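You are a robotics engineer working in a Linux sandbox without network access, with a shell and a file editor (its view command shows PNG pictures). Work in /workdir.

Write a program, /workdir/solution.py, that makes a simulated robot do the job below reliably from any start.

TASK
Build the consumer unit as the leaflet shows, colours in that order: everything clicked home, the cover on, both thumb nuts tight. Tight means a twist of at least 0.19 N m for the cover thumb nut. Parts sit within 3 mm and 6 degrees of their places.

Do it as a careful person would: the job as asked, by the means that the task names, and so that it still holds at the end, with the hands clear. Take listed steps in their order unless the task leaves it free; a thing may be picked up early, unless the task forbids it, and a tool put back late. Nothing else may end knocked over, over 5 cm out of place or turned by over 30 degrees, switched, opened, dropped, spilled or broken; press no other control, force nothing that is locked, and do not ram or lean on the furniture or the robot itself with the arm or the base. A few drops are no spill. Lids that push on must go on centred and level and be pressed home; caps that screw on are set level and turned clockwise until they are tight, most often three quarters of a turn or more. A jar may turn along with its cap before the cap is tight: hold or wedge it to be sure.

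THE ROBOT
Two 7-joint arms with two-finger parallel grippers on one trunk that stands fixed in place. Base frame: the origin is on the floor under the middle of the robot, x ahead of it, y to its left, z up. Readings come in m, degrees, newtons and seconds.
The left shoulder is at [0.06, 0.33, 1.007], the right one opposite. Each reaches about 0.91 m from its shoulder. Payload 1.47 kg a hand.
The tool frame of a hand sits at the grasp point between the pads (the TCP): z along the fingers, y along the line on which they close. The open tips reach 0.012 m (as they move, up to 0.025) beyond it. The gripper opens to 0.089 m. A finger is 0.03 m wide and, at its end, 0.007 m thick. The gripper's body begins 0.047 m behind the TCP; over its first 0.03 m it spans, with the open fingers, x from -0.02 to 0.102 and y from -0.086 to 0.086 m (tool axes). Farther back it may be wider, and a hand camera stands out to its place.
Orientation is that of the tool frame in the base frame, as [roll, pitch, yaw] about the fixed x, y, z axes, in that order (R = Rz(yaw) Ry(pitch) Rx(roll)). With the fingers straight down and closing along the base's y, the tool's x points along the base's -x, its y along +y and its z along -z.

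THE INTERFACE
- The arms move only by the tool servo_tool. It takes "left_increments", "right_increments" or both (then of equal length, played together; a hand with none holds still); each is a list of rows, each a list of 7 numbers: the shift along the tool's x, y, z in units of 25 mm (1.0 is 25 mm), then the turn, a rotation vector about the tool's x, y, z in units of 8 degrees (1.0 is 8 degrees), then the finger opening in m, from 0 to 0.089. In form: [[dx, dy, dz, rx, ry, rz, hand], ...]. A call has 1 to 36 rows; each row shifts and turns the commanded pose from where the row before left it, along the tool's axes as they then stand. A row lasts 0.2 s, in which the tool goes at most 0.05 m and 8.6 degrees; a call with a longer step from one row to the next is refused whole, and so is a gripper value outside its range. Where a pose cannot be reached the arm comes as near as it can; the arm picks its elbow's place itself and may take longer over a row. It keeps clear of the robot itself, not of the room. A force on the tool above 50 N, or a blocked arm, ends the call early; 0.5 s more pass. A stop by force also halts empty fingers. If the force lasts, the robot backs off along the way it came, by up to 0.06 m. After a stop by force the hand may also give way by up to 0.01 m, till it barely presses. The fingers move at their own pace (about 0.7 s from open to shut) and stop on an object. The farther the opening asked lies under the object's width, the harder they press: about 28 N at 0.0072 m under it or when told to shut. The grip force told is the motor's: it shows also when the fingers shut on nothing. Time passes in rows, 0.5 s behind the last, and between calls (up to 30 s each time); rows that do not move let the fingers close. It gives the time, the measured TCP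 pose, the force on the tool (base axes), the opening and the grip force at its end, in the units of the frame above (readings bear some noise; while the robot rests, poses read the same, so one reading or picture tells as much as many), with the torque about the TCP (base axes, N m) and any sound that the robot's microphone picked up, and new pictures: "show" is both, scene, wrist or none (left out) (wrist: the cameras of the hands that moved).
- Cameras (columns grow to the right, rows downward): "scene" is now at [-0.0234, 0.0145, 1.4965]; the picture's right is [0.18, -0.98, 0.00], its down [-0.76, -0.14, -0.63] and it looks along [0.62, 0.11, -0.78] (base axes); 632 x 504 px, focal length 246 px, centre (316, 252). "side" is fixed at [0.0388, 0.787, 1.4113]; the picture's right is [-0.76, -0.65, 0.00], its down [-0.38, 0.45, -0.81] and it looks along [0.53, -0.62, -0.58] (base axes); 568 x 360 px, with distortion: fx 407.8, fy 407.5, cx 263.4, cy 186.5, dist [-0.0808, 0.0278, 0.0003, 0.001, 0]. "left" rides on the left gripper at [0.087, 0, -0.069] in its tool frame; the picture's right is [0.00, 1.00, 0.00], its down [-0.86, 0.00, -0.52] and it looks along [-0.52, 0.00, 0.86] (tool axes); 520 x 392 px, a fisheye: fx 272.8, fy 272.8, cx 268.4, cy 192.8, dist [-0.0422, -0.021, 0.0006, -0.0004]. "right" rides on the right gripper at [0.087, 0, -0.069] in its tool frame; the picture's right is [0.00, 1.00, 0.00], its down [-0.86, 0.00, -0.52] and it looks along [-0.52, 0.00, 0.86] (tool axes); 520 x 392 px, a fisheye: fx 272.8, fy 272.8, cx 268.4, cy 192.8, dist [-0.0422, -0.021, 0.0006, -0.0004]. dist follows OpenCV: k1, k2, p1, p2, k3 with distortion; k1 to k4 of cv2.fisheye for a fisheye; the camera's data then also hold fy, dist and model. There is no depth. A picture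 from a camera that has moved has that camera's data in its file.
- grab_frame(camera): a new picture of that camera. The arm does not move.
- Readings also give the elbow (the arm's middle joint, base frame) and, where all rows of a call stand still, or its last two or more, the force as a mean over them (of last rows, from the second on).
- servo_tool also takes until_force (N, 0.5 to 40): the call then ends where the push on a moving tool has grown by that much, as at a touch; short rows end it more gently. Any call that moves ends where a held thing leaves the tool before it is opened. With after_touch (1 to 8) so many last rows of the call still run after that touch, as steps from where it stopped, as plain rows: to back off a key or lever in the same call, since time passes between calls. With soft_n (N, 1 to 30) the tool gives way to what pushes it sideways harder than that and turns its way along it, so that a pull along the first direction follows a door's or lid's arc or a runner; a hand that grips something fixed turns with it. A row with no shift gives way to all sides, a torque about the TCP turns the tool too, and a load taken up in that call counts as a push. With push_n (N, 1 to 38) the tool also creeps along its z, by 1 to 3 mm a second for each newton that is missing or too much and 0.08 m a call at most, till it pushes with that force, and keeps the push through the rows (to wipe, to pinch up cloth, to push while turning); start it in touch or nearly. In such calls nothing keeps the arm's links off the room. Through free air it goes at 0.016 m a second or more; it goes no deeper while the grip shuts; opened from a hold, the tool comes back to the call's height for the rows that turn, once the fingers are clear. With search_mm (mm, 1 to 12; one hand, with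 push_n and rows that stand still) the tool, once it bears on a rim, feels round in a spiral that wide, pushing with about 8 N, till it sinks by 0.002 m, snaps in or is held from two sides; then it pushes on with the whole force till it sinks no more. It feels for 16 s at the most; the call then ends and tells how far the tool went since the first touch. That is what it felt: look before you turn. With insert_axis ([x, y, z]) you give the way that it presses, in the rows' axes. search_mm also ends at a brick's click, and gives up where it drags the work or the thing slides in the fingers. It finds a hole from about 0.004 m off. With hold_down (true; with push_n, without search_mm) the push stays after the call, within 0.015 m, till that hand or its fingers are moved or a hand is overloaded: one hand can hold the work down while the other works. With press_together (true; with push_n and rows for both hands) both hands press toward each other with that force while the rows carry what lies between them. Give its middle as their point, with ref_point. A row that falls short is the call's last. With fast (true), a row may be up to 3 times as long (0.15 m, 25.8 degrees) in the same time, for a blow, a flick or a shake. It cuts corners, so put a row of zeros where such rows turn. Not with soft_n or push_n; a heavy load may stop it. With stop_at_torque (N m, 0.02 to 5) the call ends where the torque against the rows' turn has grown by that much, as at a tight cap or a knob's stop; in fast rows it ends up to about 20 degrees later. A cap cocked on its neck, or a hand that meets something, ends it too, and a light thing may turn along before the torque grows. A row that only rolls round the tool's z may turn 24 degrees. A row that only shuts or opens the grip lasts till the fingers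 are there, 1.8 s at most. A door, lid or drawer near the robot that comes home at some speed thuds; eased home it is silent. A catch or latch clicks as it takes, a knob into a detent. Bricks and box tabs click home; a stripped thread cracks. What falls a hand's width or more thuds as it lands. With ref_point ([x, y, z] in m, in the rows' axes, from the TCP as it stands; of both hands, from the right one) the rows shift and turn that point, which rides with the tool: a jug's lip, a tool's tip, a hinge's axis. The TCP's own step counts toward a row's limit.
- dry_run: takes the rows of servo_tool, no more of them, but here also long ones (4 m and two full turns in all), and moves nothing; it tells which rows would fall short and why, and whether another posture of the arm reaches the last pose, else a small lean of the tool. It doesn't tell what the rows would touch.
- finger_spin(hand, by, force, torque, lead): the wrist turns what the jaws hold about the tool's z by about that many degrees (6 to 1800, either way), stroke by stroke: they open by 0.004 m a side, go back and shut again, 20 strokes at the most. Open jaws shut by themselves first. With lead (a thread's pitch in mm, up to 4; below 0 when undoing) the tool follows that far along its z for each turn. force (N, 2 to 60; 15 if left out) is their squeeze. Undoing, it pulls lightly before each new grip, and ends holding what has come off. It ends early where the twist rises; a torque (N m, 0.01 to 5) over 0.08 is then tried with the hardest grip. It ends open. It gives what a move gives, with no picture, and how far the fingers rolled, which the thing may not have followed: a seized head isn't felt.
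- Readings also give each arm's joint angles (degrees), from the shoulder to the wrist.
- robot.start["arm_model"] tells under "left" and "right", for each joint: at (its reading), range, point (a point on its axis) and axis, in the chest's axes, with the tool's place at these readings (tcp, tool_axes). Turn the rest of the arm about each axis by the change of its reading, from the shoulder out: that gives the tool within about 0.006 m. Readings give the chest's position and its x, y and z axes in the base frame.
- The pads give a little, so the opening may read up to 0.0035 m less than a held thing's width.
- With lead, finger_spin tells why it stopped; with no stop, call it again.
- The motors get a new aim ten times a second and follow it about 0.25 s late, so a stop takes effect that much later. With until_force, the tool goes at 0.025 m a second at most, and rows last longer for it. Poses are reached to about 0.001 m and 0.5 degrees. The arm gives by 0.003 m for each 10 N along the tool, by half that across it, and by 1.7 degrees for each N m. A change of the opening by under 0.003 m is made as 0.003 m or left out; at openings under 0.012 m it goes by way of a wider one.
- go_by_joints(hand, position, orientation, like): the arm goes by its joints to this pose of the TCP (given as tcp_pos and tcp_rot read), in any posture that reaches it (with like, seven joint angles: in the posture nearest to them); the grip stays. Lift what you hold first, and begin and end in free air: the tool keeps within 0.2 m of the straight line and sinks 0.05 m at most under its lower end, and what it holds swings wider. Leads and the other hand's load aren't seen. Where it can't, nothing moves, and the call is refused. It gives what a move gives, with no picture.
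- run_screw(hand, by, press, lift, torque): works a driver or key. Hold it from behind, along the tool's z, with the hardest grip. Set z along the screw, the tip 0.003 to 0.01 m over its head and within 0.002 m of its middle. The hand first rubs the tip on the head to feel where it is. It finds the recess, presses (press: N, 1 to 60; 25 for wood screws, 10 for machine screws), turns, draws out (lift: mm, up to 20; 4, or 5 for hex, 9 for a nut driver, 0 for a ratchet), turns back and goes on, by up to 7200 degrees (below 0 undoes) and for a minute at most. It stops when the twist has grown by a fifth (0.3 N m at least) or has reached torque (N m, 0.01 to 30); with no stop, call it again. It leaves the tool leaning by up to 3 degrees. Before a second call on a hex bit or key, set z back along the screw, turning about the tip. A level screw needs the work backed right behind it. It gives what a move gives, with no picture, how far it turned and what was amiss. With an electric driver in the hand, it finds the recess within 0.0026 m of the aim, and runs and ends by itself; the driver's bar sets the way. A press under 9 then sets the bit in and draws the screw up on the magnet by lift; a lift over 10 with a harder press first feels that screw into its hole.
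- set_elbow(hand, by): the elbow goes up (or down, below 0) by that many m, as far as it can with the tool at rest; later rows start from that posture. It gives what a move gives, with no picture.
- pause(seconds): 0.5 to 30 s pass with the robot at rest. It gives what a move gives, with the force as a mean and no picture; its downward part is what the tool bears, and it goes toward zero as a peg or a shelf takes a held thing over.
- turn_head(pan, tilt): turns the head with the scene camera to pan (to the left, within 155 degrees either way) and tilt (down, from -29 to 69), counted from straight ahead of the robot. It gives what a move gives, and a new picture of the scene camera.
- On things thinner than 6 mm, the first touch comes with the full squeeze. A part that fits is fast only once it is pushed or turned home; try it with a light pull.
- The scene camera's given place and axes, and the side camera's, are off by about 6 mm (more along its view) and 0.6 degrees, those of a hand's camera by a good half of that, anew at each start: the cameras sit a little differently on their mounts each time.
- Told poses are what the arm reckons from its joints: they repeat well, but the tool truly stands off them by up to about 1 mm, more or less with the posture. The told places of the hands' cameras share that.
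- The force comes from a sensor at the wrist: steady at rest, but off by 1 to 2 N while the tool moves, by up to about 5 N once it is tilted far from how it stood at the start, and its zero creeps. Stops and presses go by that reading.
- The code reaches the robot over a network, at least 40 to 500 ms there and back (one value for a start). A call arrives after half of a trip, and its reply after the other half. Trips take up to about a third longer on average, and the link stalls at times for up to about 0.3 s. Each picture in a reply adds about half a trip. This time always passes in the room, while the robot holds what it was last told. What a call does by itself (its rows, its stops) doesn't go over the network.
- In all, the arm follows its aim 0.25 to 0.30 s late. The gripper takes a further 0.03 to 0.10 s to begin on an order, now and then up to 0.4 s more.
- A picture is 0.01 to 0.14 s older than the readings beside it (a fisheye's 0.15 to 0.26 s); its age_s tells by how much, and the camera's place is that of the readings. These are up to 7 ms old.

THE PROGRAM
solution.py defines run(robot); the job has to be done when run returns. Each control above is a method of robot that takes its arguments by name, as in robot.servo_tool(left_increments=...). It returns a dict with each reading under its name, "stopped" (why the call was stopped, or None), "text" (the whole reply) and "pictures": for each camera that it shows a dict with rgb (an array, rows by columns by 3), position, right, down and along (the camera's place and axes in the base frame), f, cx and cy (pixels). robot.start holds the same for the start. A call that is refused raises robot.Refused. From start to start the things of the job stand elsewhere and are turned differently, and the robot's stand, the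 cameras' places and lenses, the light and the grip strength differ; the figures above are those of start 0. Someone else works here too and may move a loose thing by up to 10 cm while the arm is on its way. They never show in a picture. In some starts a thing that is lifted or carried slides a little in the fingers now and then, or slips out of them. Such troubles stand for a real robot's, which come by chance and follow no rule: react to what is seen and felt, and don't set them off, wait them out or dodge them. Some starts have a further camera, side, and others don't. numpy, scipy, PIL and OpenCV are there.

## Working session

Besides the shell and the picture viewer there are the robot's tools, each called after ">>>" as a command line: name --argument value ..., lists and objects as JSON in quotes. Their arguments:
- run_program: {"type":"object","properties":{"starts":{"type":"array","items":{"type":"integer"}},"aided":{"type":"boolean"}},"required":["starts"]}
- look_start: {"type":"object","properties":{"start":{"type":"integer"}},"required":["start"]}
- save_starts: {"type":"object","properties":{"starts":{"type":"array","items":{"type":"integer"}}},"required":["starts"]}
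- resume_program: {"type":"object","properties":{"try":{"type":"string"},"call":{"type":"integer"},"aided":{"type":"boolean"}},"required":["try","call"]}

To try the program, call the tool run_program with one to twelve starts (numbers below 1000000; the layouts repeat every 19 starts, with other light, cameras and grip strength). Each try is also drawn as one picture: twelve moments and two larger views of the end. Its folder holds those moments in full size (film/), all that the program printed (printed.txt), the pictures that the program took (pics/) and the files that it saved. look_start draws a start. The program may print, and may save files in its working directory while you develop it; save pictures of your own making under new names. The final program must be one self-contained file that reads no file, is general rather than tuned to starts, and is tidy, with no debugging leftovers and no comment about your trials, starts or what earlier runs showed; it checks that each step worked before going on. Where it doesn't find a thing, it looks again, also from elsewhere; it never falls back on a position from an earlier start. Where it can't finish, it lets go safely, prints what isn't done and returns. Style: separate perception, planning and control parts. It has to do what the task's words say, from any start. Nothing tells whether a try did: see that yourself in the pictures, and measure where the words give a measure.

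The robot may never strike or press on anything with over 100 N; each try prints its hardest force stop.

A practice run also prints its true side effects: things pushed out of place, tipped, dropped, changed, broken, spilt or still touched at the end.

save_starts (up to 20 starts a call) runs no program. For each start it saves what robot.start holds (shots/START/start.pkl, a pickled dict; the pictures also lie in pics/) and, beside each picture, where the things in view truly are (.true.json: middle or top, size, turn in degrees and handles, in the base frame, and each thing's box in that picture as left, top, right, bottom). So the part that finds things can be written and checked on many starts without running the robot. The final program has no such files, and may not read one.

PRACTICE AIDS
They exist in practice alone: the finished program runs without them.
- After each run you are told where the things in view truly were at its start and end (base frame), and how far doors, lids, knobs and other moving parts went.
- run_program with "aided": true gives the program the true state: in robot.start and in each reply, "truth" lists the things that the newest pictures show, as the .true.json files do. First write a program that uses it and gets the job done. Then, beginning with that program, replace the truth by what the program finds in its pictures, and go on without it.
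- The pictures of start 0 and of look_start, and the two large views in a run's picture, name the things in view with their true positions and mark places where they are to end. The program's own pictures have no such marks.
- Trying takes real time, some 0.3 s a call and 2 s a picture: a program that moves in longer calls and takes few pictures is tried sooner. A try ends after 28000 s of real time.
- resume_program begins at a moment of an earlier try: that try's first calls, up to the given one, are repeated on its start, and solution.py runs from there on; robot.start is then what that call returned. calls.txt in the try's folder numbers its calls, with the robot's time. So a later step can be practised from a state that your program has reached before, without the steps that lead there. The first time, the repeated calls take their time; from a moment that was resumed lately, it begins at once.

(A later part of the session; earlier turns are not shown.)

```bash
cd /workdir && cat src/e_scene.py src/f_planning.py
```

```text
# ======================================================================================================
# Perception: what is believed of the whole table
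# ======================================================================================================

USUAL_TABLE_HEIGHT = 740.0
SEARCH_ORDER = (*reversed(MODULES), NEUTRAL_BAR, EARTH_BAR, NUT, GROMMET, BLANK)    # what hides others first


def showing(views, thing):
    """The views that show a good part of a large thing."""
    probes = carry(thing.pose, np.array([[x, y, 0] for x in (-60, 60) for y in (0, 60)]))
    return [view for view in views if view.shows(view.pixels(probes)).sum() >= 2]


class Scene:
    """The table, the base, the leaflet and the parts. A thing's pose is None while it is not known."""

    def __init__(self):
        self.level = USUAL_TABLE_HEIGHT
        self.table = None
        self.base, self.leaflet = Thing(BASE), Thing(LEAFLET)
        self.parts = [Thing(kind) for kind, _ in BUILD]
        self.lost = {}      # the things that have to be looked for, each with its last pose

    def known(self, *left_out):
        things = (self.base, self.leaflet, *self.parts)
        return [thing for thing in things if thing.pose is not None and thing not in left_out]

    def loose(self, kind=None):
        return [part for part in self.parts if not part.fitted and kind in (None, part.kind)]

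    def find_base(self, views):
        """Finds the base roughly, with cameras whose mounts are not yet known."""
        score, pose = Search(views, [], self.level).find_large(BASE)
        self.base.pose = pose if score > 0.15 else None
        return self.base.pose is not None

    def calibrate(self, views):
        """Finds the cameras' mounts, the table's height and the base's pose from many views of the base."""
        base, poses = self.base, []

        def adjust(camera, stages, height_spread):
            mount, start = camera.mount, base.pose

            def apply(values):
                camera.mount = mount @ nudge(values[:6])
                base.pose = shift(*values[6:9]) @ spun(start, values[9])

            own = showing([view for view in views if view.camera is camera], base)
            contours = fit(base, own, [], apply, [4, 4, 4, 0.5, 0.5, 0.5, 20, 20, height_spread, 5], stages)
            return support(contours, base.pose)[0]

        cameras = list({id(view.camera): view.camera for view in views}.values())
        for camera in cameras:
            adjust(camera, COARSE[:1] * 2 + COARSE * 2 + FINE, 10)
            poses.append(base.pose)
        seen_level = np.mean([pose[2, 3] for pose in poses])
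        if abs(seen_level - self.level) > 5:
            self.level = seen_level
        shares = []
        for index, camera in enumerate(cameras):
            base.pose = shift(z=self.level - poses[index][2, 3]) @ poses[index]
            shares.append(adjust(camera, COARSE[1:] + FINE * 2, 1e-4))
            poses[index] = base.pose
        base.pose = pose_from(np.mean(poses, 0)[:3, 3], np.mean(poses, 0)[:3, :3])
        return min(shares) > 0.55

    def find_missing(self, views, area=WORK_AREA):
        """Looks for every thing whose pose is not known."""
        search = Search(views, self.known(), self.level)
        for thing in (*(part for part in self.parts if part.kind is COVER), self.leaflet):
            if thing.pose is None:
                score, thing.pose = search.find_large(thing.kind, area)
                if score * fit_standing(thing, showing(views, thing), search.known, COARSE[:1] + COARSE + FINE)[0] > 0.15:
                    search.add(thing)
                else:
                    thing.pose = None
        for part in (part for kind in SEARCH_ORDER for part in self.parts if part.kind is kind):
            if part.pose is None:
                score, pose = search.find_small(part.kind, area)
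                if score > 0.15:
                    part.pose = pose
                    self.settle_way_round(part, views)
                    search.add(part)
        if self.table is None:
            self.table = search.table_outline()

    def find_fallen(self, part, views, area, last):
        """Looks for a part in any pose. Keeps what was believed of it if nothing is found."""
        score, pose = FallenSearch(part.kind, views, self.known(part), self.level).find(area, last)
        if score > 0.1:
            rests = np.array(part.kind.rests)
            part.pose = max(alike(part.kind, pose), key=lambda twin: (rests[:, 2, :3] @ twin[2, :3]).max())
            self.settle_way_round(part, views)
            sunk = shift(z=self.level + rests[part.rest, 2, 3] - part.pose[2, 3]) @ part.pose
            if Thing(part.kind, sunk).lies_flat(self.level) and apart(sunk, part.pose)[0] < 2.5:
                part.pose = sunk

    def settle_way_round(self, part, views):
        """Turns a module end for end if the label on its nose shows that it lies so."""
        if part.kind in MODULES:
            turned = Thing(part.kind, part.pose @ turn(Z, 180))
            as_is, as_turned = agreement(views, (part, turned), self.known(part))
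            if as_turned > 2 * as_is + 0.05:
                part.pose = turned.pose

    def lose(self, thing):
        self.lost[thing], thing.pose = thing.pose, None

    def check(self, view, thing):
        """Refits a thing that should be in a view, and notes whatever is no longer where it was."""
        self.settle_way_round(thing, [view])
        share, count = fit_standing(thing, [view], self.known(thing), COARSE[1:] + FINE)
        if share < 0.55 or count < 12:
            self.lose(thing)
        self.forget_gone([view])

    def forget_gone(self, views):
        for view in views:
            for thing in self.gone(view):
                self.lose(thing)

    def track_base(self, view):
        """Refits the base as the arm now reckons it; keeps the old pose if too little of it shows."""
        base, start = self.base, self.base.pose
        others = [thing for thing in self.known(base) if not thing.fitted]
        whole = Thing(Kind('unit', Shape([solid.moved(invert(start) @ thing.pose) for thing in self.known(*others)
                                          for solid in thing.kind.shape.solids])), start)
        share, count = fit_standing(whole, [view], others, FINE, spread=(0.5, 0.5, 0.05))
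        if share > 0.6 and count > 60 and apart(start, whole.pose)[0] < 3:
            for thing in self.known(*others):
                thing.pose = whole.pose @ invert(start) @ thing.pose

    def track_in_hand(self, thing, view, grasp):
        """The tool's pose in a held part's frame: as planned, or as a view shows it; None if the view shows neither."""
        tip, others = shift(z=finger_reach(grasp.width) - 5), self.known(thing)

        def apply(values):
            thing.pose = view.tool @ tip @ nudge(values) @ invert(grasp.tool @ tip)

        apply(np.zeros(6))
        planned = support([Contour(view, thing, others)], thing.pose)[0]
        twist = 0.5 if thing.kind.symmetry else 1e-3
        share, count = support(fit(thing, [view], others, apply, [3, 0.3, 3, 0.5, 3, twist], COARSE * 2 + FINE), thing.pose)
        if count >= 10 and share > max(planned + 0.1, 0.65):
            return invert(thing.pose) @ view.tool
        return grasp.tool if count < 10 or planned > 0.35 else None

    def gone(self, view):
        """The loose things that a view should show plainly, but does not."""
        missing = []
        for thing in (part for part in self.loose() if part.pose is not None):
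            offset = view.eye - thing.centre
            shown = view.shows(view.pixels(carry(thing.pose, thing.kind.shape.corners))).mean()
            if offset[2] > 0.55 * np.linalg.norm(offset) and shown > 0.6:
                contour = Contour(view, thing, self.known(thing))
                pixels, normals, _ = contour.project(thing.pose)
                seen = contour.by_colour(pixels, normals, 5)[1][contour.contrasting] > 0.2
                if len(seen) > 25 and seen.mean() < 0.3:
                    missing.append(thing)
        return missing



# ======================================================================================================
# Planning: what the arms reach and what is in their way
# ======================================================================================================

SHOULDERS = {'left': np.array([60.0, 330.0, 1007.0]), 'right': np.array([60.0, -330.0, 1007.0])}
PARKING = {side: shift(350, 1.1 * shoulder[1], 1070) @ turn(X, 180) for side, shoulder in SHOULDERS.items()}
JOINT_SIGNS = {'left': np.array([-1, 1, -1, 1, -1, 1, -1]), 'right': np.ones(7)}
JOINT_AXES = np.array([Z, Y, Z, Y, Z, Y, Z])
JOINT_STEPS = np.array([[0, 0, 0], [0, 0, 0], [0, 0, 0], [52.5, 0, 293], [-77.5, 0, 342.5], [0, 0, 0], [-76, 0, 0]])
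JOINT_RANGES = np.array([[-170, 170], [-110, 112], [-170, 170], [0, 176], [-170, 170], [-90, 172], [-168, 168]])
UPPER_ARM, FOREARM, WRIST_OFFSET = np.linalg.norm(JOINT_STEPS[[3, 4, 6]], axis=1)
UPPER_ARM_KINK, FOREARM_KINK = np.arctan2(JOINT_STEPS[3:5, 0], JOINT_STEPS[3:5, 2])
FLANGE_BEHIND, LONGEST_SPAN, ARM_RADIUS = 246.8, UPPER_ARM + FOREARM - 6, 50.0
WIDEST_OPENING, HOVER, CLEARANCE = 89.0, 70.0, 16.0
GRIPPER_BODY = (box((-22, 37), 50, (-77, -47), BLACK), box(38, 50, (-150, -77), BLACK),
                box((38, 66), 12, (-125, -82), BLACK), box((66, 103), 18, (-100, -58), BLACK))


def link_poses(side, joints):
    """For each row of joint angles: the poses of an arm's seven links and of its tool."""
    poses = [shift(*SHOULDERS[side])]
    for step, axis, angles in zip(JOINT_STEPS, JOINT_AXES, (joints * JOINT_SIGNS[side]).T):
        joint = np.tile(shift(*step), (len(joints), 1, 1))
        joint[:, :3, :3] = Rotation.from_rotvec(np.outer(angles, axis), degrees=True).as_matrix()
        poses.append(poses[-1] @ joint)
    return np.stack([*poses[1:], poses[-1] @ shift(z=FLANGE_BEHIND) @ turn(Z, 180)], 1)


def solve_joints(side, tool, joints):
    """The joint angles nearest to some given ones that put the tool at a pose; None if there are none."""
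    for _ in range(30):
        links = link_poses(side, joints[None])[0]
        error = np.append((tool - links[7])[:3, 3], 3 * rotation_vector(tool @ invert(links[7])))
        if np.linalg.norm(error) < 0.5:
            return joints
        axes = (links[:7, :3, :3] @ JOINT_AXES[..., None])[..., 0] * JOINT_SIGNS[side][:, None]
        slopes = np.c_[np.radians(np.cross(axes, (links[7] - links[:7])[:, :3, 3])), 3 * axes].T
        change = slopes.T @ np.linalg.solve(slopes @ slopes.T + 0.05 * np.eye(6), error)
        joints = np.clip(joints + change * min(1, 10 / np.abs(change).max()), *JOINT_RANGES.T)
    return None


def square_to(axes, vectors):
    """What is left of some vectors square to some axes."""
    return vectors - dot(vectors, axes)[..., None] * axes


class Posture:
    """Roughly how an arm stands, elbow up, with its tool at some poses."""

    def __init__(self, side, tools):
        self.side, self.tools, self.fingers = side, tools, tools[..., :3, 2]
        self.flange = tools[..., :3, 3] - FLANGE_BEHIND * self.fingers
        plain = self.outward = unit(square_to(self.fingers, (self.flange - SHOULDERS[side]) * [1, 1, 0]))
        for _ in range(2):
            bend = square_to(self.fingers, self.forearm())
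            self.outward = unit(np.sign(dot(bend, plain))[..., None] * bend + 0.2 * plain)
        self.sideways = np.cross(self.outward, self.fingers)
        self.roll = np.degrees(np.arctan2(dot(tools[..., :3, 0], self.sideways), dot(tools[..., :3, 0], self.outward)))

    @property
    def span(self):
        """From the shoulder to the wrist."""
        return self.flange - WRIST_OFFSET * self.outward - SHOULDERS[self.side]

    def pitch(self, link, other):
        """The angle from the vertical to the span, and the angle between the span and one of the two long links."""
        length = np.linalg.norm(self.span, axis=-1)
        corner = np.arccos(np.clip((link ** 2 + length ** 2 - other ** 2) / (2 * link * length), -1, 1))
        return np.arccos(self.span[..., 2] / length), corner

    def forearm(self):
        angle = sum(self.pitch(FOREARM, UPPER_ARM))[..., None] - FOREARM_KINK
        return np.sin(angle) * unit(self.span * [1, 1, 0]) + np.cos(angle) * Z

    def joints(self):
        """The joint angles for a single pose; None if it is out of reach."""
        forearm, level = self.forearm(), unit(np.cross(Z, self.span))
        shoulder = np.subtract(*self.pitch(UPPER_ARM, FOREARM)) - UPPER_ARM_KINK
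        rough = np.degrees([np.arctan2(self.span[1], self.span[0]), shoulder, 0,
                            sum(self.pitch(FOREARM, UPPER_ARM)) - FOREARM_KINK - shoulder,
                            np.arctan2(np.cross(level, self.sideways) @ forearm, level @ self.sideways),
                            np.arctan2(np.cross(forearm, self.fingers) @ self.sideways, forearm @ self.fingers),
                            -np.radians(self.roll)])
        return solve_joints(self.side, self.tools, rough * JOINT_SIGNS[self.side])

    def cost(self):
        """How awkward each pose is; infinite if it, or a hover above it, is out of reach."""
        span, parked = self.span, PARKING[self.side][:2, 3] * [1, -1]
        stretch = np.maximum(np.linalg.norm(span, axis=-1), np.linalg.norm(span + HOVER * Z, axis=-1))
        room = np.minimum(*(np.linalg.norm(p[..., :2] - parked, axis=-1) for p in (self.flange, self.tools[..., :3, 3])))
        cost = (np.maximum(stretch - LONGEST_SPAN + 39, 0) / 30) ** 2 + (np.maximum(np.abs(self.roll) - 100, 0) / 40) ** 2
        possible = (stretch < LONGEST_SPAN) & (stretch > 330) & (span[..., 0] > 150) & (np.abs(self.roll) < 155) & (room > 240)
        return np.where(possible, cost, np.inf)

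    def wrist_points(self):
        """Points in the wrist, also for the tool drawn back to a hover."""
        wrist = self.span + SHOULDERS[self.side]
        return np.stack([wrist, self.flange, self.flange + 80 * self.fingers,
                         wrist - HOVER * self.fingers, self.flange - HOVER * self.fingers], -2)


def within_reach(side, tool, margin=0.0):
    """A tool pose, drawn towards the shoulder as far as need be."""
    for _ in range(200):
        span = Posture(side, tool).span
        if np.linalg.norm(span) < LONGEST_SPAN - margin:
            break
        tool = shift(*-2 * unit(span * [1, 1, 0])) @ tool
    return tool


def skin(solids, spacing, facing=lambda normal: True):
    """Points spread over those faces of some solids whose normals are wanted."""
    points = []
    for solid in solids:
        lower, upper, half = solid.lower, solid.upper, len(solid.lower) // 2
        quads = [*zip(lower, np.roll(lower, -1, 0), np.roll(upper, -1, 0), upper), lower[::half // 2], upper[::half // 2]]
        for (a, b, c, d), normal in zip(quads, solid.normals):
            if facing(normal):
                u, v = grid(*(np.linspace(0, 1, 2 + int(np.linalg.norm(e - a) / spacing)) for e in (b, d))).T[..., None]
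                points.append((1 - v) * (a + u * (b - a)) + v * (d + u * (c - d)))
    return np.unique(np.vstack(points).round(3), axis=0)


@lru_cache(maxsize=None)
def hand_points(opening):
    """Points on the fingers, and points on the rest of the gripper, in the tool frame."""
    def leading(normal):
        return abs(normal[1]) < 0.9 and normal[2] > -0.5
    solids = finger_shape(opening).solids
    return skin(solids[0:2] + solids[4:6], 3.5, leading), skin([*solids[2:4], *solids[6:8], *GRIPPER_BODY], 9, leading)


def hand_cost(relief, tools, openings):
    """How nearly the gripper at each pose meets something; infinite if it does."""
    fingers = np.vstack([hand_points(opening)[0] for opening in openings])
    cost = np.where(relief.headroom_at(tools, hand_points(max(openings))[1], 6) > 4, 0, np.inf)
    for margin, above, penalty in ((1.0, 1.0, np.inf), (1.0, 2.3, 2.0), (2.5, 1.5, 0.6), (4.5, 1.5, 0.3)):
        open_ones = np.flatnonzero(np.isfinite(cost))
        cost[open_ones[relief.headroom_at(tools[open_ones], fingers, margin) < above]] += penalty
    return cost


def can_descend(side, tool):
    """Whether an arm can come down to a pose from a hover above it."""
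    joints = Posture(side, within_reach(side, raised(tool, HOVER))).joints()
    return joints is not None and solve_joints(side, tool, joints) is not None


class Airspace:
    """Finds ways through the air for an arm whose tool carries some points: its own and those of its load."""

    def __init__(self, side, relief, floor, load):
        self.side, self.relief, self.floor, self.load = side, relief, floor, load

    def lack(self, tools):
        """How much higher the tool would have to be to clear everything at all of some poses."""
        points = carry(tools, self.load)
        return CLEARANCE - min(self.relief.headroom(points, 12).min(), points[..., 2].min() - self.floor)

    def above(self, tool):
        """The lowest pose in free air above a pose."""
        return within_reach(self.side, raised(tool, np.clip(self.lack(tool), 0, 200)))

    def climb(self, tool, height):
        """Poses that lead from a pose up to a height."""
        rise = max(height - tool[2, 3], 0)
        return [within_reach(self.side, raised(tool, z)) for z in np.linspace(0, rise, 1 + int(np.ceil(rise / 35)))]

    def way_down(self, start, tool):
        return self.climb(tool, start[2, 3])[::-1]

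    def flight(self, joints, start, end):
        """Poses that lead up, the joint angles to swing across to, and poses that lead down from there."""
        height = min(start[2, 3], end[2, 3])
        while height < self.floor + 450:
            up, down = self.climb(start, height), self.climb(end, height)[::-1]
            first, last = solve_joints(self.side, up[-1], joints), Posture(self.side, down[0]).joints()
            if last is None:
                break
            links = link_poses(self.side, np.linspace(joints if first is None else first, last, 50))
            arm = np.hstack([links[:, 3:7, :3, 3], carry(links[:, 7], np.outer([-170, -250], Z))])
            lack = max(self.lack(links[:, 7]), ARM_RADIUS - self.relief.headroom(arm, ARM_RADIUS).min())
            if lack < 4:
                return up[1:], last, down
            height += min(max(lack, 8), 60)
        return None
```

```bash
cd /workdir && cat src/g_grasps.py
```

```text
# ======================================================================================================
# Planning: grasps, and the steps that bring a part to its place
# ======================================================================================================

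PAD_HALF_WIDTH, PAD_LENGTH = 15.0, 30.0
APPROACH_ANGLES = [quarter + angle for quarter in range(0, 360, 90) for angle in (0, 10, 20, 30, 45, 60, 70, 80)]
STEP_COST, STEEPEST_LEAN, STEEPEST_FINAL_LEAN, NUT_STROKE = 3.0, 61.0, 31.0, 90.0


@dataclass(eq=False)
class Grasp:
    """One grasp or, with arrays for its fields, many."""
    tool: np.ndarray    # the tool's pose in the part's frame
    width: float
    final: bool
    cost: float

    def __getitem__(self, index):
        return Grasp(self.tool[index], self.width[index], self.final[index], self.cost[index])


@dataclass(eq=False)
class Step:
    """One hand takes a part, which it regards as lying at one pose, and puts it at another."""
    side: str
    part: Thing
    grasp: Grasp
    source: np.ndarray
    target: np.ndarray
    final: bool
    cost: float     # of this step and those that are to follow


def opening_for(width):
    return min(width + 11, WIDEST_OPENING)


def lean_of(tools):
    return np.degrees(np.arccos(np.clip(-tools[..., 2, 2], -1, 1)))


def covering_grasps(kind):
    """The ways in which the pads can cover enough of a kind's holds, the best first."""
    batches = []
    for hold, angle in itertools.product(kind.holds, APPROACH_ANGLES):
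        low, high, across = np.array(hold.low, float), np.array(hold.high, float), np.eye(3)[hold.axis]
        middle, width = (low + high) / 2, float(across @ (high - low))
        along = turn(across, angle)[:3, :3] @ np.roll(across, 1)
        aside = np.cross(across, along)
        face = grid(*([0] if i == hold.axis else np.arange(low[i] + 0.5, high[i]) - middle[i] for i in range(3)))
        deep, wide = face @ along, face @ aside
        spots = grid(np.linspace(deep.max(), deep.min(), 13), np.linspace(-1, 1, 15) * (wide.max() + 9))
        depth, offset = spots.T[..., None]
        covered = (np.abs(wide - offset) < PAD_HALF_WIDTH - 1.5) & (deep < depth - 1) & (deep > depth - PAD_LENGTH)
        area = np.maximum(covered.sum(1), 1)
        cost = hold.cost + 80 / area + 0.04 * np.linalg.norm(covered @ face, axis=1) / area + 0.01 * np.abs(spots[:, 1])
        for sign in (1, -1):
            tools = np.tile(pose_from([0, 0, 0], np.c_[sign * aside, sign * across, along]), (len(spots), 1, 1))
            tools[:, :3, 3] = middle + offset * aside + (depth - finger_reach(width)) * along
            batches.append([field[area > 20] for field in (tools, np.full(len(spots), width),
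                                                           np.full(len(spots), hold.final), cost)])
    grasps = Grasp(*map(np.concatenate, zip(*batches)))
    return grasps[np.argsort(grasps.cost)]


def handling_costs(kind, grasps, pose, level):
    """For each grasp of a lone part at a pose: the cost of taking it by that grasp, and of setting it down."""
    tools, own = pose @ grasps.tool, Relief([Thing(kind, pose)])
    tips = tools[:, 2, 3] + tools[:, 2, 2] * finger_reach(grasps.width) - PAD_HALF_WIDTH * np.abs(tools[:, 2, 0])
    gap = tips - (grasps.width / 2 + 12) * np.abs(tools[:, 2, 1]) - level
    clear = (lean_of(tools) < STEEPEST_LEAN) & (np.abs(tools[:, 2, 1]) < 0.35) & (gap > -3.5)
    for width in np.unique(grasps.width[clear]):
        some = np.flatnonzero(clear & (grasps.width == width))
        clear[some] = own.headroom_at(tools[some], hand_points(width + 5)[0], 1.0) > 0.8
        some, body = some[clear[some]], hand_points(opening_for(width))[1]
        lowest = in_batches(lambda batch: carry(batch, body)[..., 2].min(1), tools[some], 100)
        clear[some] = (own.headroom_at(tools[some], body, 2.5) > 3) & (lowest > level + 10)
    cost = np.where(clear, 0.5 * (lean_of(tools) / 30) ** 2, np.inf)
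    return np.where(gap > 1.2, cost, np.inf), cost + 0.25 * np.maximum(1.2 - gap, 0)


@lru_cache(maxsize=None)
def grasps_of(kind, rests):
    """A kind's grasps for some rests, with their handling costs in each. Of much alike grasps only the best is kept."""
    grasps = covering_grasps(kind)
    costs = np.array([handling_costs(kind, grasps, shift(600, 0, 100) @ kind.rests[rest], 100) for rest in rests])
    suits = np.isfinite(costs).reshape(-1, len(grasps.cost)).T
    patches = grasps.tool[:, :3, 3] // np.where(grasps.final[:, None], [4, 4, 1.5], 10)
    traits = np.c_[suits, patches, grasps.width, grasps.tool[:, :3, :3].reshape(-1, 9).round(2) + 0.0]
    kept = np.unique(traits, axis=0, return_index=True)[1]
    kept = kept[suits[kept, ::2].any(1)]
    return grasps[kept], costs[..., kept].astype(np.float32)


def cheapest_chain(take, put, nodes, ends):
    """The cheapest steps from node 0 to one of the end nodes, as (row taken at, column, row put at), and their cost.

    take and put hold the costs of each grasp (column) at each pose (row); poses that look alike share a node.
    """
    remaining = np.full(nodes.max() + 1, np.inf, np.float32)
    remaining[ends] = 0
    onward = (put + remaining[nodes, None]).min(0)
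    for _ in range(4):
        np.minimum.at(remaining, nodes, (take + onward).min(1) + STEP_COST)
        onward = (put + remaining[nodes, None]).min(0)
    chain, node = [], 0
    while 0 < remaining[node] < np.inf:
        rows = np.flatnonzero(nodes == node)
        row, column = divmod((take[rows] + onward).argmin(), len(onward))
        target = (put[:, column] + remaining[nodes]).argmin()
        chain.append((rows[row], column, target))
        node = nodes[target]
    return chain, remaining[0]


class Planner:
    """Plans for one part: straight to its place, or by way of free spots where it is turned or changes hands.

    Its tables, take and put, have a row for each pose of the part and a column for each hand and grasp.
    """

    def __init__(self, scene, part, banned=(), ignored=()):
        self.scene, self.part, self.kind, self.banned = scene, part, part.kind, banned
        self.relief = Relief(scene.known(part, *ignored), scene.table)
        upside_down = part.pose[2, 2] < -0.5
        self.rests = tuple(sorted({0, part.rest, int(upside_down)}))
        self.grasps, self.resting = grasps_of(self.kind, self.rests)
        self.poses = alike(self.kind, part.pose)
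        taking = handling_costs(self.kind, self.grasps, part.pose, scene.level)[0]
        self.take = self.table(self.poses, taking + self.grasps.cost)
        self.put, self.nodes = self.take + np.inf, np.zeros(len(self.poses), int)

    def reaching(self, poses, usable):
        """The table of the costs of the arms' postures, for the usable grasps."""
        table = np.full((len(poses), len(SHOULDERS), len(usable)), np.inf, np.float32)
        tools = poses[:, None] @ self.grasps.tool[usable]
        for index, side in enumerate(SHOULDERS):
            posture = Posture(side, tools)
            wrist = posture.wrist_points()
            room = np.minimum(self.relief.headroom(wrist, ARM_RADIUS + 10), wrist[..., 2].min(-1) - self.scene.level - 10)
            table[:, index, usable] = np.where(room > ARM_RADIUS, posture.cost(), np.inf)
        return table.reshape(len(poses), 2 * len(usable))

    def crowding(self, pose, row):
        """The cost of what stands near the gripper, for each column that is still possible in a row."""
        tools, possible = pose @ self.grasps.tool, np.isfinite(row).reshape(2, -1).any(0)
        cost = np.zeros(len(tools), np.float32)
        for width in np.unique(self.grasps.width[possible]):
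            some = np.flatnonzero(possible & (self.grasps.width == width))
            cost[some] = hand_cost(self.relief, tools[some], (width, opening_for(width)))
        for tool in self.banned:
            cost[np.linalg.norm((tools - tool)[:, :3] * [40, 40, 40, 1], axis=(1, 2)) < 12] = np.inf
        return np.tile(cost, 2)

    def table(self, poses, costs):
        table = self.reaching(poses, np.isfinite(costs)) + np.tile(costs, 2).astype(np.float32)
        return table + np.array([self.crowding(pose, row) for pose, row in zip(poses, table)])

    def goal_table(self, goals):
        lean = lean_of(goals[0] @ self.grasps.tool)
        final = self.grasps.final & (lean < STEEPEST_FINAL_LEAN)
        table = self.table(goals, np.where(final, self.resting[0, 0] + lean / 7, np.inf))
        swing = round(NUT_STROKE / 2 / YAWS[1]) if self.kind is NUT else 0
        return np.max([np.roll(table, step, 0) for step in range(-swing, swing + 1)], 0)

    def free_spots(self, rest):
        """Poses in one rest on free parts of the table, with a cost for how cramped and near the edge each is."""
        scene, step = self.scene, 5
        xs, ys = np.arange(WORK_AREA[0, 0], 800, step), np.arange(*WORK_AREA[:, 1], step)
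        spots = grid(xs, ys)
        on_table = np.zeros((len(xs), len(ys)), np.uint8)
        cv2.fillConvexPoly(on_table, ((scene.table - WORK_AREA[0]) / step)[:, ::-1].astype(np.int32), 1)
        free = on_table * (self.relief.heights(spots, 4.5) == 0).reshape(on_table.shape)
        room, inland = (cv2.distanceTransform(np.pad(mask, ((1, 0), (1, 1))), cv2.DIST_L2, 5)[1:, 1:-1] * step
                        for mask in (free, on_table))
        blocks = (spots // 90) @ [1, 100]
        roomiest = [np.where(blocks == block, room.ravel(), 0).argmax() for block in np.unique(blocks)]
        places = np.array([shift(*spots[index], scene.level) for index in roomiest])
        poses = (places[:, None] @ alike(GROMMET, np.eye(4)) @ self.kind.rests[rest]).reshape(-1, 4, 4)
        outline = carry(poses, self.kind.shape.edge_samples(10)[0])[..., :2]
        gaps, brink = (sample(image, ((outline - WORK_AREA[0]) / step)[..., ::-1]).min(1) for image in (room, inland))
        return poses[gaps > 18], (25 / np.maximum(gaps, 18) + np.maximum(80 - brink, 0) / 40)[gaps > 18]

    def add_free_spots(self, goal):
        """Adds rows for free spots on the table, as yet without the cost of what stands near them."""
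        for rest, (taking, putting) in zip(self.rests, self.resting):
            spots, cramp = self.free_spots(rest)
            reaching = in_batches(lambda some: self.reaching(some, np.isfinite(putting)), spots, 20)
            detour = sum(np.linalg.norm((spots - end)[:, :2, 3], axis=1) for end in (self.part.pose, goal))
            looks = spots[..., 0 if self.kind.symmetry else 2:].round(2) + 0.0
            self.add_rows(spots, reaching + np.tile(np.float32(taking + self.grasps.cost), 2),
                          reaching + np.tile(putting, 2) + np.float32(cramp + detour / 500)[:, None],
                          np.unique(looks, axis=0, return_inverse=True)[1].ravel())

    def add_rows(self, poses, take, put, nodes):
        self.poses, self.nodes = np.vstack([self.poses, poses]), np.append(self.nodes, self.nodes.max() + 1 + nodes)
        self.take, self.put = np.vstack([self.take, take], dtype='f'), np.vstack([self.put, put], dtype='f')

    def step(self, source, column, target, cost):
        side, grasp = divmod(column, len(self.grasps.cost))
        return Step(list(SHOULDERS)[side], self.part, self.grasps[grasp], self.poses[source], self.poses[target],
                    False, cost)

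    def workable_chain(self, ends, exact):
        """The cheapest chain of steps that stands a closer look; exact holds the rows that have had one."""
        while True:
            chain, cost = cheapest_chain(self.take, self.put, self.nodes, ends)
            doubtful = {row for link in chain for row in link[::2]} - exact
            for row in doubtful:
                crowding = self.crowding(self.poses[row], self.put[row])
                self.take[row], self.put[row] = self.take[row] + crowding, self.put[row] + crowding
            exact |= doubtful
            steps, workable = [self.step(*link, cost) for link in chain], not doubtful
            for (source, column, target), step in zip(chain, steps) if workable else ():
                for table, row in ((self.take, source), (self.put, target)):
                    if not can_descend(step.side, self.poses[row] @ step.grasp.tool):
                        table[row, column], workable = np.inf, False
            if workable:
                return steps

    def next_step(self, goal, aside=False):
        """The first step towards a goal pose, or just out of the way; None if there is no way."""
        if not np.isfinite(self.take).any():
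            return None
        if not aside:
            goals = alike(self.kind, goal)
            put = self.goal_table(goals)
            self.add_rows(goals, put + np.inf, put, np.zeros(len(goals), int))
        exact = set(range(len(self.poses)))
        steps = [] if aside else self.workable_chain([1], exact)
        if not steps or steps[0].cost > 2 * STEP_COST + 1:
            self.add_free_spots(goal)
            far = np.linalg.norm((self.poses - goal)[:, :2, 3], axis=1) > 180
            steps = self.workable_chain(self.nodes[far] if aside else [1], exact)
        if steps:
            steps[0].final = not aside and len(steps) == 1
            return steps[0]
        return None


def choose_step(scene, kind, goal, banned):
    """The best step for the loose parts of a kind.

    A part that has fallen awry is first set flat on the table. If no part can be got at, a neighbour is cleared away.
    """
    def cheapest(steps):
        return min(filter(None, steps), key=lambda step: step.cost, default=None)

    found = [part for part in scene.loose() if part.pose is not None]
    parts = [part for part in found if part.kind is kind]
    step = cheapest(Planner(scene, part, banned).next_step(scene.base.pose, aside=True)
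                    for part in found if not part.lies_flat(scene.level))
    step = step or cheapest(Planner(scene, part, banned).next_step(goal) for part in parts)
    for part in parts if step is None else ():
        others = [other for other in found if other is not part]
        others.sort(key=lambda other: np.linalg.norm(other.centre - part.centre) - other.kind.shape.radius)
        for ignored in (*([other] for other in others[:4]), others[:2], others[:3], others[:5]):
            if Planner(scene, part, banned, ignored).next_step(goal):
                step = cheapest(Planner(scene, other, banned).next_step(part.pose, aside=True) for other in ignored)
                if step:
                    return step
    return step
```

```bash
cd /workdir && cat src/h_control.py
```

```text
# ======================================================================================================
# Control: one hand
# ======================================================================================================

ROWS_PER_CALL, ROW_UNITS, SQUEEZE = 36, np.repeat([25.0, 8.0], 3), 9.0


class Trouble(Exception):
    """A step did not go as planned."""


def subdivide(poses, stride, twist):
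    """The same path in steps no longer than a stride and a twist. A repeated pose stays as a pause."""
    path = [poses[0]]
    for start, end in zip(poses, poses[1:]):
        between, (distance, angle) = invert(start) @ end, apart(start, end)
        count = max(1, int(np.ceil(max(distance / stride, angle / twist) - 1e-6)))
        motion = np.append(between[:3, 3], rotation_vector(between))
        path += [start @ nudge(motion * (index + 1) / count) for index in range(count)]
    return path


class Hand:
    """An arm with its gripper and camera. Its aim is the commanded pose, its pose the measured one."""

    def __init__(self, robot, side, readings):
        self.robot, self.side, self.camera = robot, side, None
        self.latched = False    # whether the last thing heard was a part clicking home
        self.note(readings)
        self.aim, self.opening = self.pose, self.gap

    def note(self, reply):
        position, angles, gap, self.force, self.torque, self.joints = (
            np.array(reply[f'{self.side}_{name}'])
            for name in ('tcp_pos', 'tcp_rot', 'finger_gap', 'ft_force', 'torque', 'joint angles'))
        self.pose = pose_from(position * 1000, Rotation.from_euler('xyz', angles, degrees=True).as_matrix())
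        self.gap, lines = float(gap) * 1000, reply['text'].splitlines()
        self.stopped = reply['stopped'] or next((line for line in lines if 'out of reach' in line), None)
        for sound in re.findall('snap|click|pop', ' '.join(line for line in lines if line.startswith('heard'))):
            self.latched = sound != 'pop'
        return reply

    def height_over(self, pose):
        return self.pose[2, 3] - pose[2, 3]

    def increments(self, path):
        """The rows for a path. The arm takes shifts in tenths of a millimetre, so each makes up for the last."""
        rows, pose = [], path[0]
        for end in path[1:]:
            step = invert(pose) @ end
            motion = np.append(step[:3, 3].round(1), rotation_vector(step).round(2))
            rows.append([*(motion / ROW_UNITS).tolist(), float(np.clip(self.opening, 0, WIDEST_OPENING)) / 1000])
            pose = pose @ nudge(motion)
        return {f'{self.side}_increments': rows}

    def follow(self, poses, stride=36.0, twist=7.5, **options):
        """Goes through some poses; returns whether it came to the end."""
        path = subdivide([self.aim, *poses], stride, twist)
        for first in range(0, len(path) - 1, ROWS_PER_CALL):
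            piece = path[first:first + ROWS_PER_CALL + 1]
            self.note(self.robot.servo_tool(**self.increments(piece), **options))
            self.aim = self.pose if self.stopped else piece[-1]
            if self.stopped:
                return False
        return True

    def move(self, poses, stride=36.0, tolerance=2.0):
        """Goes through some poses in free air, and corrects what it misses the last one by."""
        for tries_left in (2, 1, 0) if len(poses) else ():
            if not self.follow(poses, stride):
                raise Trouble(self.stopped)
            miss = max(apart(self.pose, self.aim) * np.array([1, 2]))
            if miss < (tolerance if tries_left else 3):
                return
            if not tries_left:
                raise Trouble('the hand does not get to its aim')
            poses, self.aim = [self.aim] * 2, self.pose

    def swing(self, tool, joints, splits=2):
        """Goes by its joints to a pose in a given posture. A way that is refused is gone in pieces, or by rows."""
        angles = Rotation.from_matrix(tool[:3, :3]).as_euler('xyz', degrees=True)
        try:
            self.note(self.robot.go_by_joints(hand=self.side, position=(tool[:3, 3] / 1000).tolist(),
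                                              orientation=angles.tolist(), like=joints.tolist()))
        except self.robot.Refused:
            way = np.linspace(self.joints, joints, 5)
            tools = link_poses(self.side, way)[:, 7]
            if splits:
                self.swing(tools[2], way[2], splits - 1)
                return self.swing(tool, joints, splits - 1)
            self.follow([*tools[1:-1], tool])
        self.aim = self.pose if self.stopped else tool
        if self.stopped:
            raise Trouble(self.stopped)

    def feel(self, poses, force, stride=5.0):
        """Goes through some poses till it meets a force; returns whether it did."""
        if not self.follow(poses, stride, until_force=force) and not re.search('was asked|its limit', self.stopped):
            raise Trouble(self.stopped)
        return bool(self.stopped)

    def set_fingers(self, opening):
        self.opening = opening
        self.follow([self.aim])

    def holds(self, width):
        return self.opening < width and abs(self.gap - width) < 2.5

    def snap(self):
        """A picture of the hand's camera, with the fingers' gap."""
        reply = self.note(self.robot.servo_tool(**self.increments([self.aim] * 3), show='wrist'))
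        return reply['pictures'][self.side], self.gap

    def look(self):
        return View(self.camera, *self.snap())


# ======================================================================================================
# Control: taking parts, setting them down and fitting them
# ======================================================================================================

SEARCH_OFFSETS = [np.array([np.cos(angle), np.sin(angle), 0]) * radius
                  for radius, count in ((0, 1), (1.7, 6), (3.2, 8)) for angle in np.arange(count) * 2 * np.pi / count]
FIRM_PUSH = 39.0
TIGHT_TORQUE, THREAD_PITCH, MOST_STROKES = 0.27, 0.8, 40


def pick_up(hand, way_down, width):
    """Lowers the open fingers round a part and squeezes it."""
    if hand.feel(way_down, 5) and hand.height_over(way_down[-1]) > 1.5:
        raise Trouble('the fingers met something on their way down')
    hand.set_fingers(width - SQUEEZE)
    if not hand.holds(width):
        raise Trouble('the fingers did not close on the part')


def set_down(hand, way_down):
    """Lowers a held part till it touches the table, which it should a little under the end of a way."""
    if not hand.feel(way_down, 5):
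        hand.feel([raised(way_down[-1], -16)], 3, stride=1.5)
    elif hand.height_over(way_down[-1]) > 4:
        raise Trouble('something lies where the part was to be set down')


def press(hand, force, depth):
    """Pushes straight down till it meets a force or has gone some way, and eases off."""
    if not hand.feel([raised(hand.aim, -depth)], force, stride=1.0):
        hand.follow([hand.pose])


def click_home(hand, seat, fitting):
    """Pushes a held part down into its seat. Returns whether it clicked; if not, it is in the seat's mouth."""
    hand.latched = False
    for offset in SEARCH_OFFSETS:
        above = shift(*offset) @ raised(seat, fitting.entry)
        hand.move([above] * 2, stride=5, tolerance=0.9)
        press(hand, fitting.push, fitting.entry + 10)
        if hand.height_over(seat) < fitting.mouth:
            press(hand, FIRM_PUSH, 30)
            return hand.latched
        hand.follow([raised(hand.aim, -hand.height_over(above))], stride=5)
    raise Trouble('the part does not go into its seat')


def press_home(hand, tool):
    """Presses on a part with the shut fingers; tool is their pose when it is home."""
    above = raised(tool, 12)
    hand.move([raised(hand.aim, max(-hand.height_over(above), 0))])
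    hand.set_fingers(0)
    for _ in range(2):
        hand.move([above], stride=5)
        press(hand, 10, 20)
        press(hand, FIRM_PUSH, 30)
        if hand.latched:
            return
    raise Trouble('the part does not click home')


def lower_over(hand, seat, fitting):
    """Lowers a held part over what it has to slip over, feeling round if it comes to rest too high."""
    for offset in SEARCH_OFFSETS:
        above = shift(*0.6 * offset) @ raised(seat, fitting.entry)
        hand.move([above] * 2, stride=5, tolerance=0.7)
        hand.feel([raised(above, -fitting.entry - 4)], fitting.push, stride=1.5)
        if hand.height_over(seat) < fitting.mouth:
            return
        hand.follow([raised(hand.aim, -hand.height_over(above))], stride=5)
    raise Trouble('the part does not go down to its place')


class Screwing:
    """Turns a held nut down its stud in strokes. The tool may lean, so it swings round the stud, not round itself."""

    def __init__(self, hand, seat, stud, width):
        self.hand, self.seat, self.stud, self.width = hand, seat, stud, width
        self.angle, self.height = 0.0, hand.height_over(seat)

    def pose(self, angle, height):
        return shift(*self.stud, height) @ turn(Z, angle) @ shift(*-self.stud) @ self.seat

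    def turn_to(self, angle, sink=0.0, **options):
        """Swings to an angle; returns whether it came there."""
        count = max(1, int(np.ceil(abs(angle - self.angle) / 7)))
        steps = np.linspace((self.angle, self.height), (angle, max(self.height - sink, 0.3)), count + 1)[1:]
        arrived = self.hand.follow([self.pose(*step) for step in steps], **options)
        self.angle, self.height = rotation_vector(self.hand.aim @ invert(self.seat))[2], steps[-1, 1]
        if not arrived and 'torque grew' not in self.hand.stopped:
            raise Trouble(self.hand.stopped)
        return arrived

    def twist(self):
        """The torque about the stud that holds the nut back."""
        lever = (self.hand.pose[:3, 3] - np.append(self.stud, 0)) / 1000
        return self.hand.torque[2] + np.cross(lever, self.hand.force)[2]

    def tighten(self, idle, readings):
        """Goes on in small steps to the end of the stroke; returns whether the nut got tight."""
        while self.angle > -NUT_STROKE / 2 + 1:
            self.turn_to(self.angle - 4)
            readings.append(self.twist() - idle)
            if np.mean(readings[-2:]) > TIGHT_TORQUE or np.sum(np.array(readings) > 0.8 * TIGHT_TORQUE) > 5:
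                return True
        return False

    def run(self):
        hand, half, readings = self.hand, NUT_STROKE / 2, [0.0]
        self.turn_to(half)
        idle = self.twist()
        lower_over(hand, self.pose(half, 0), NUT.fitting)
        self.height = hand.height_over(self.seat) - 1
        for _ in range(MOST_STROKES):
            if not self.turn_to(-half, THREAD_PITCH * NUT_STROKE / 360, stop_at_torque=0.08):
                if self.tighten(idle, readings):
                    return
            hand.set_fingers(opening_for(self.width))
            self.turn_to(half)
            idle = self.twist()
            hand.set_fingers(self.width - SQUEEZE)
            if not hand.holds(self.width):
                raise Trouble('the nut has left its stud')
        raise Trouble('the nut does not get tight')
```

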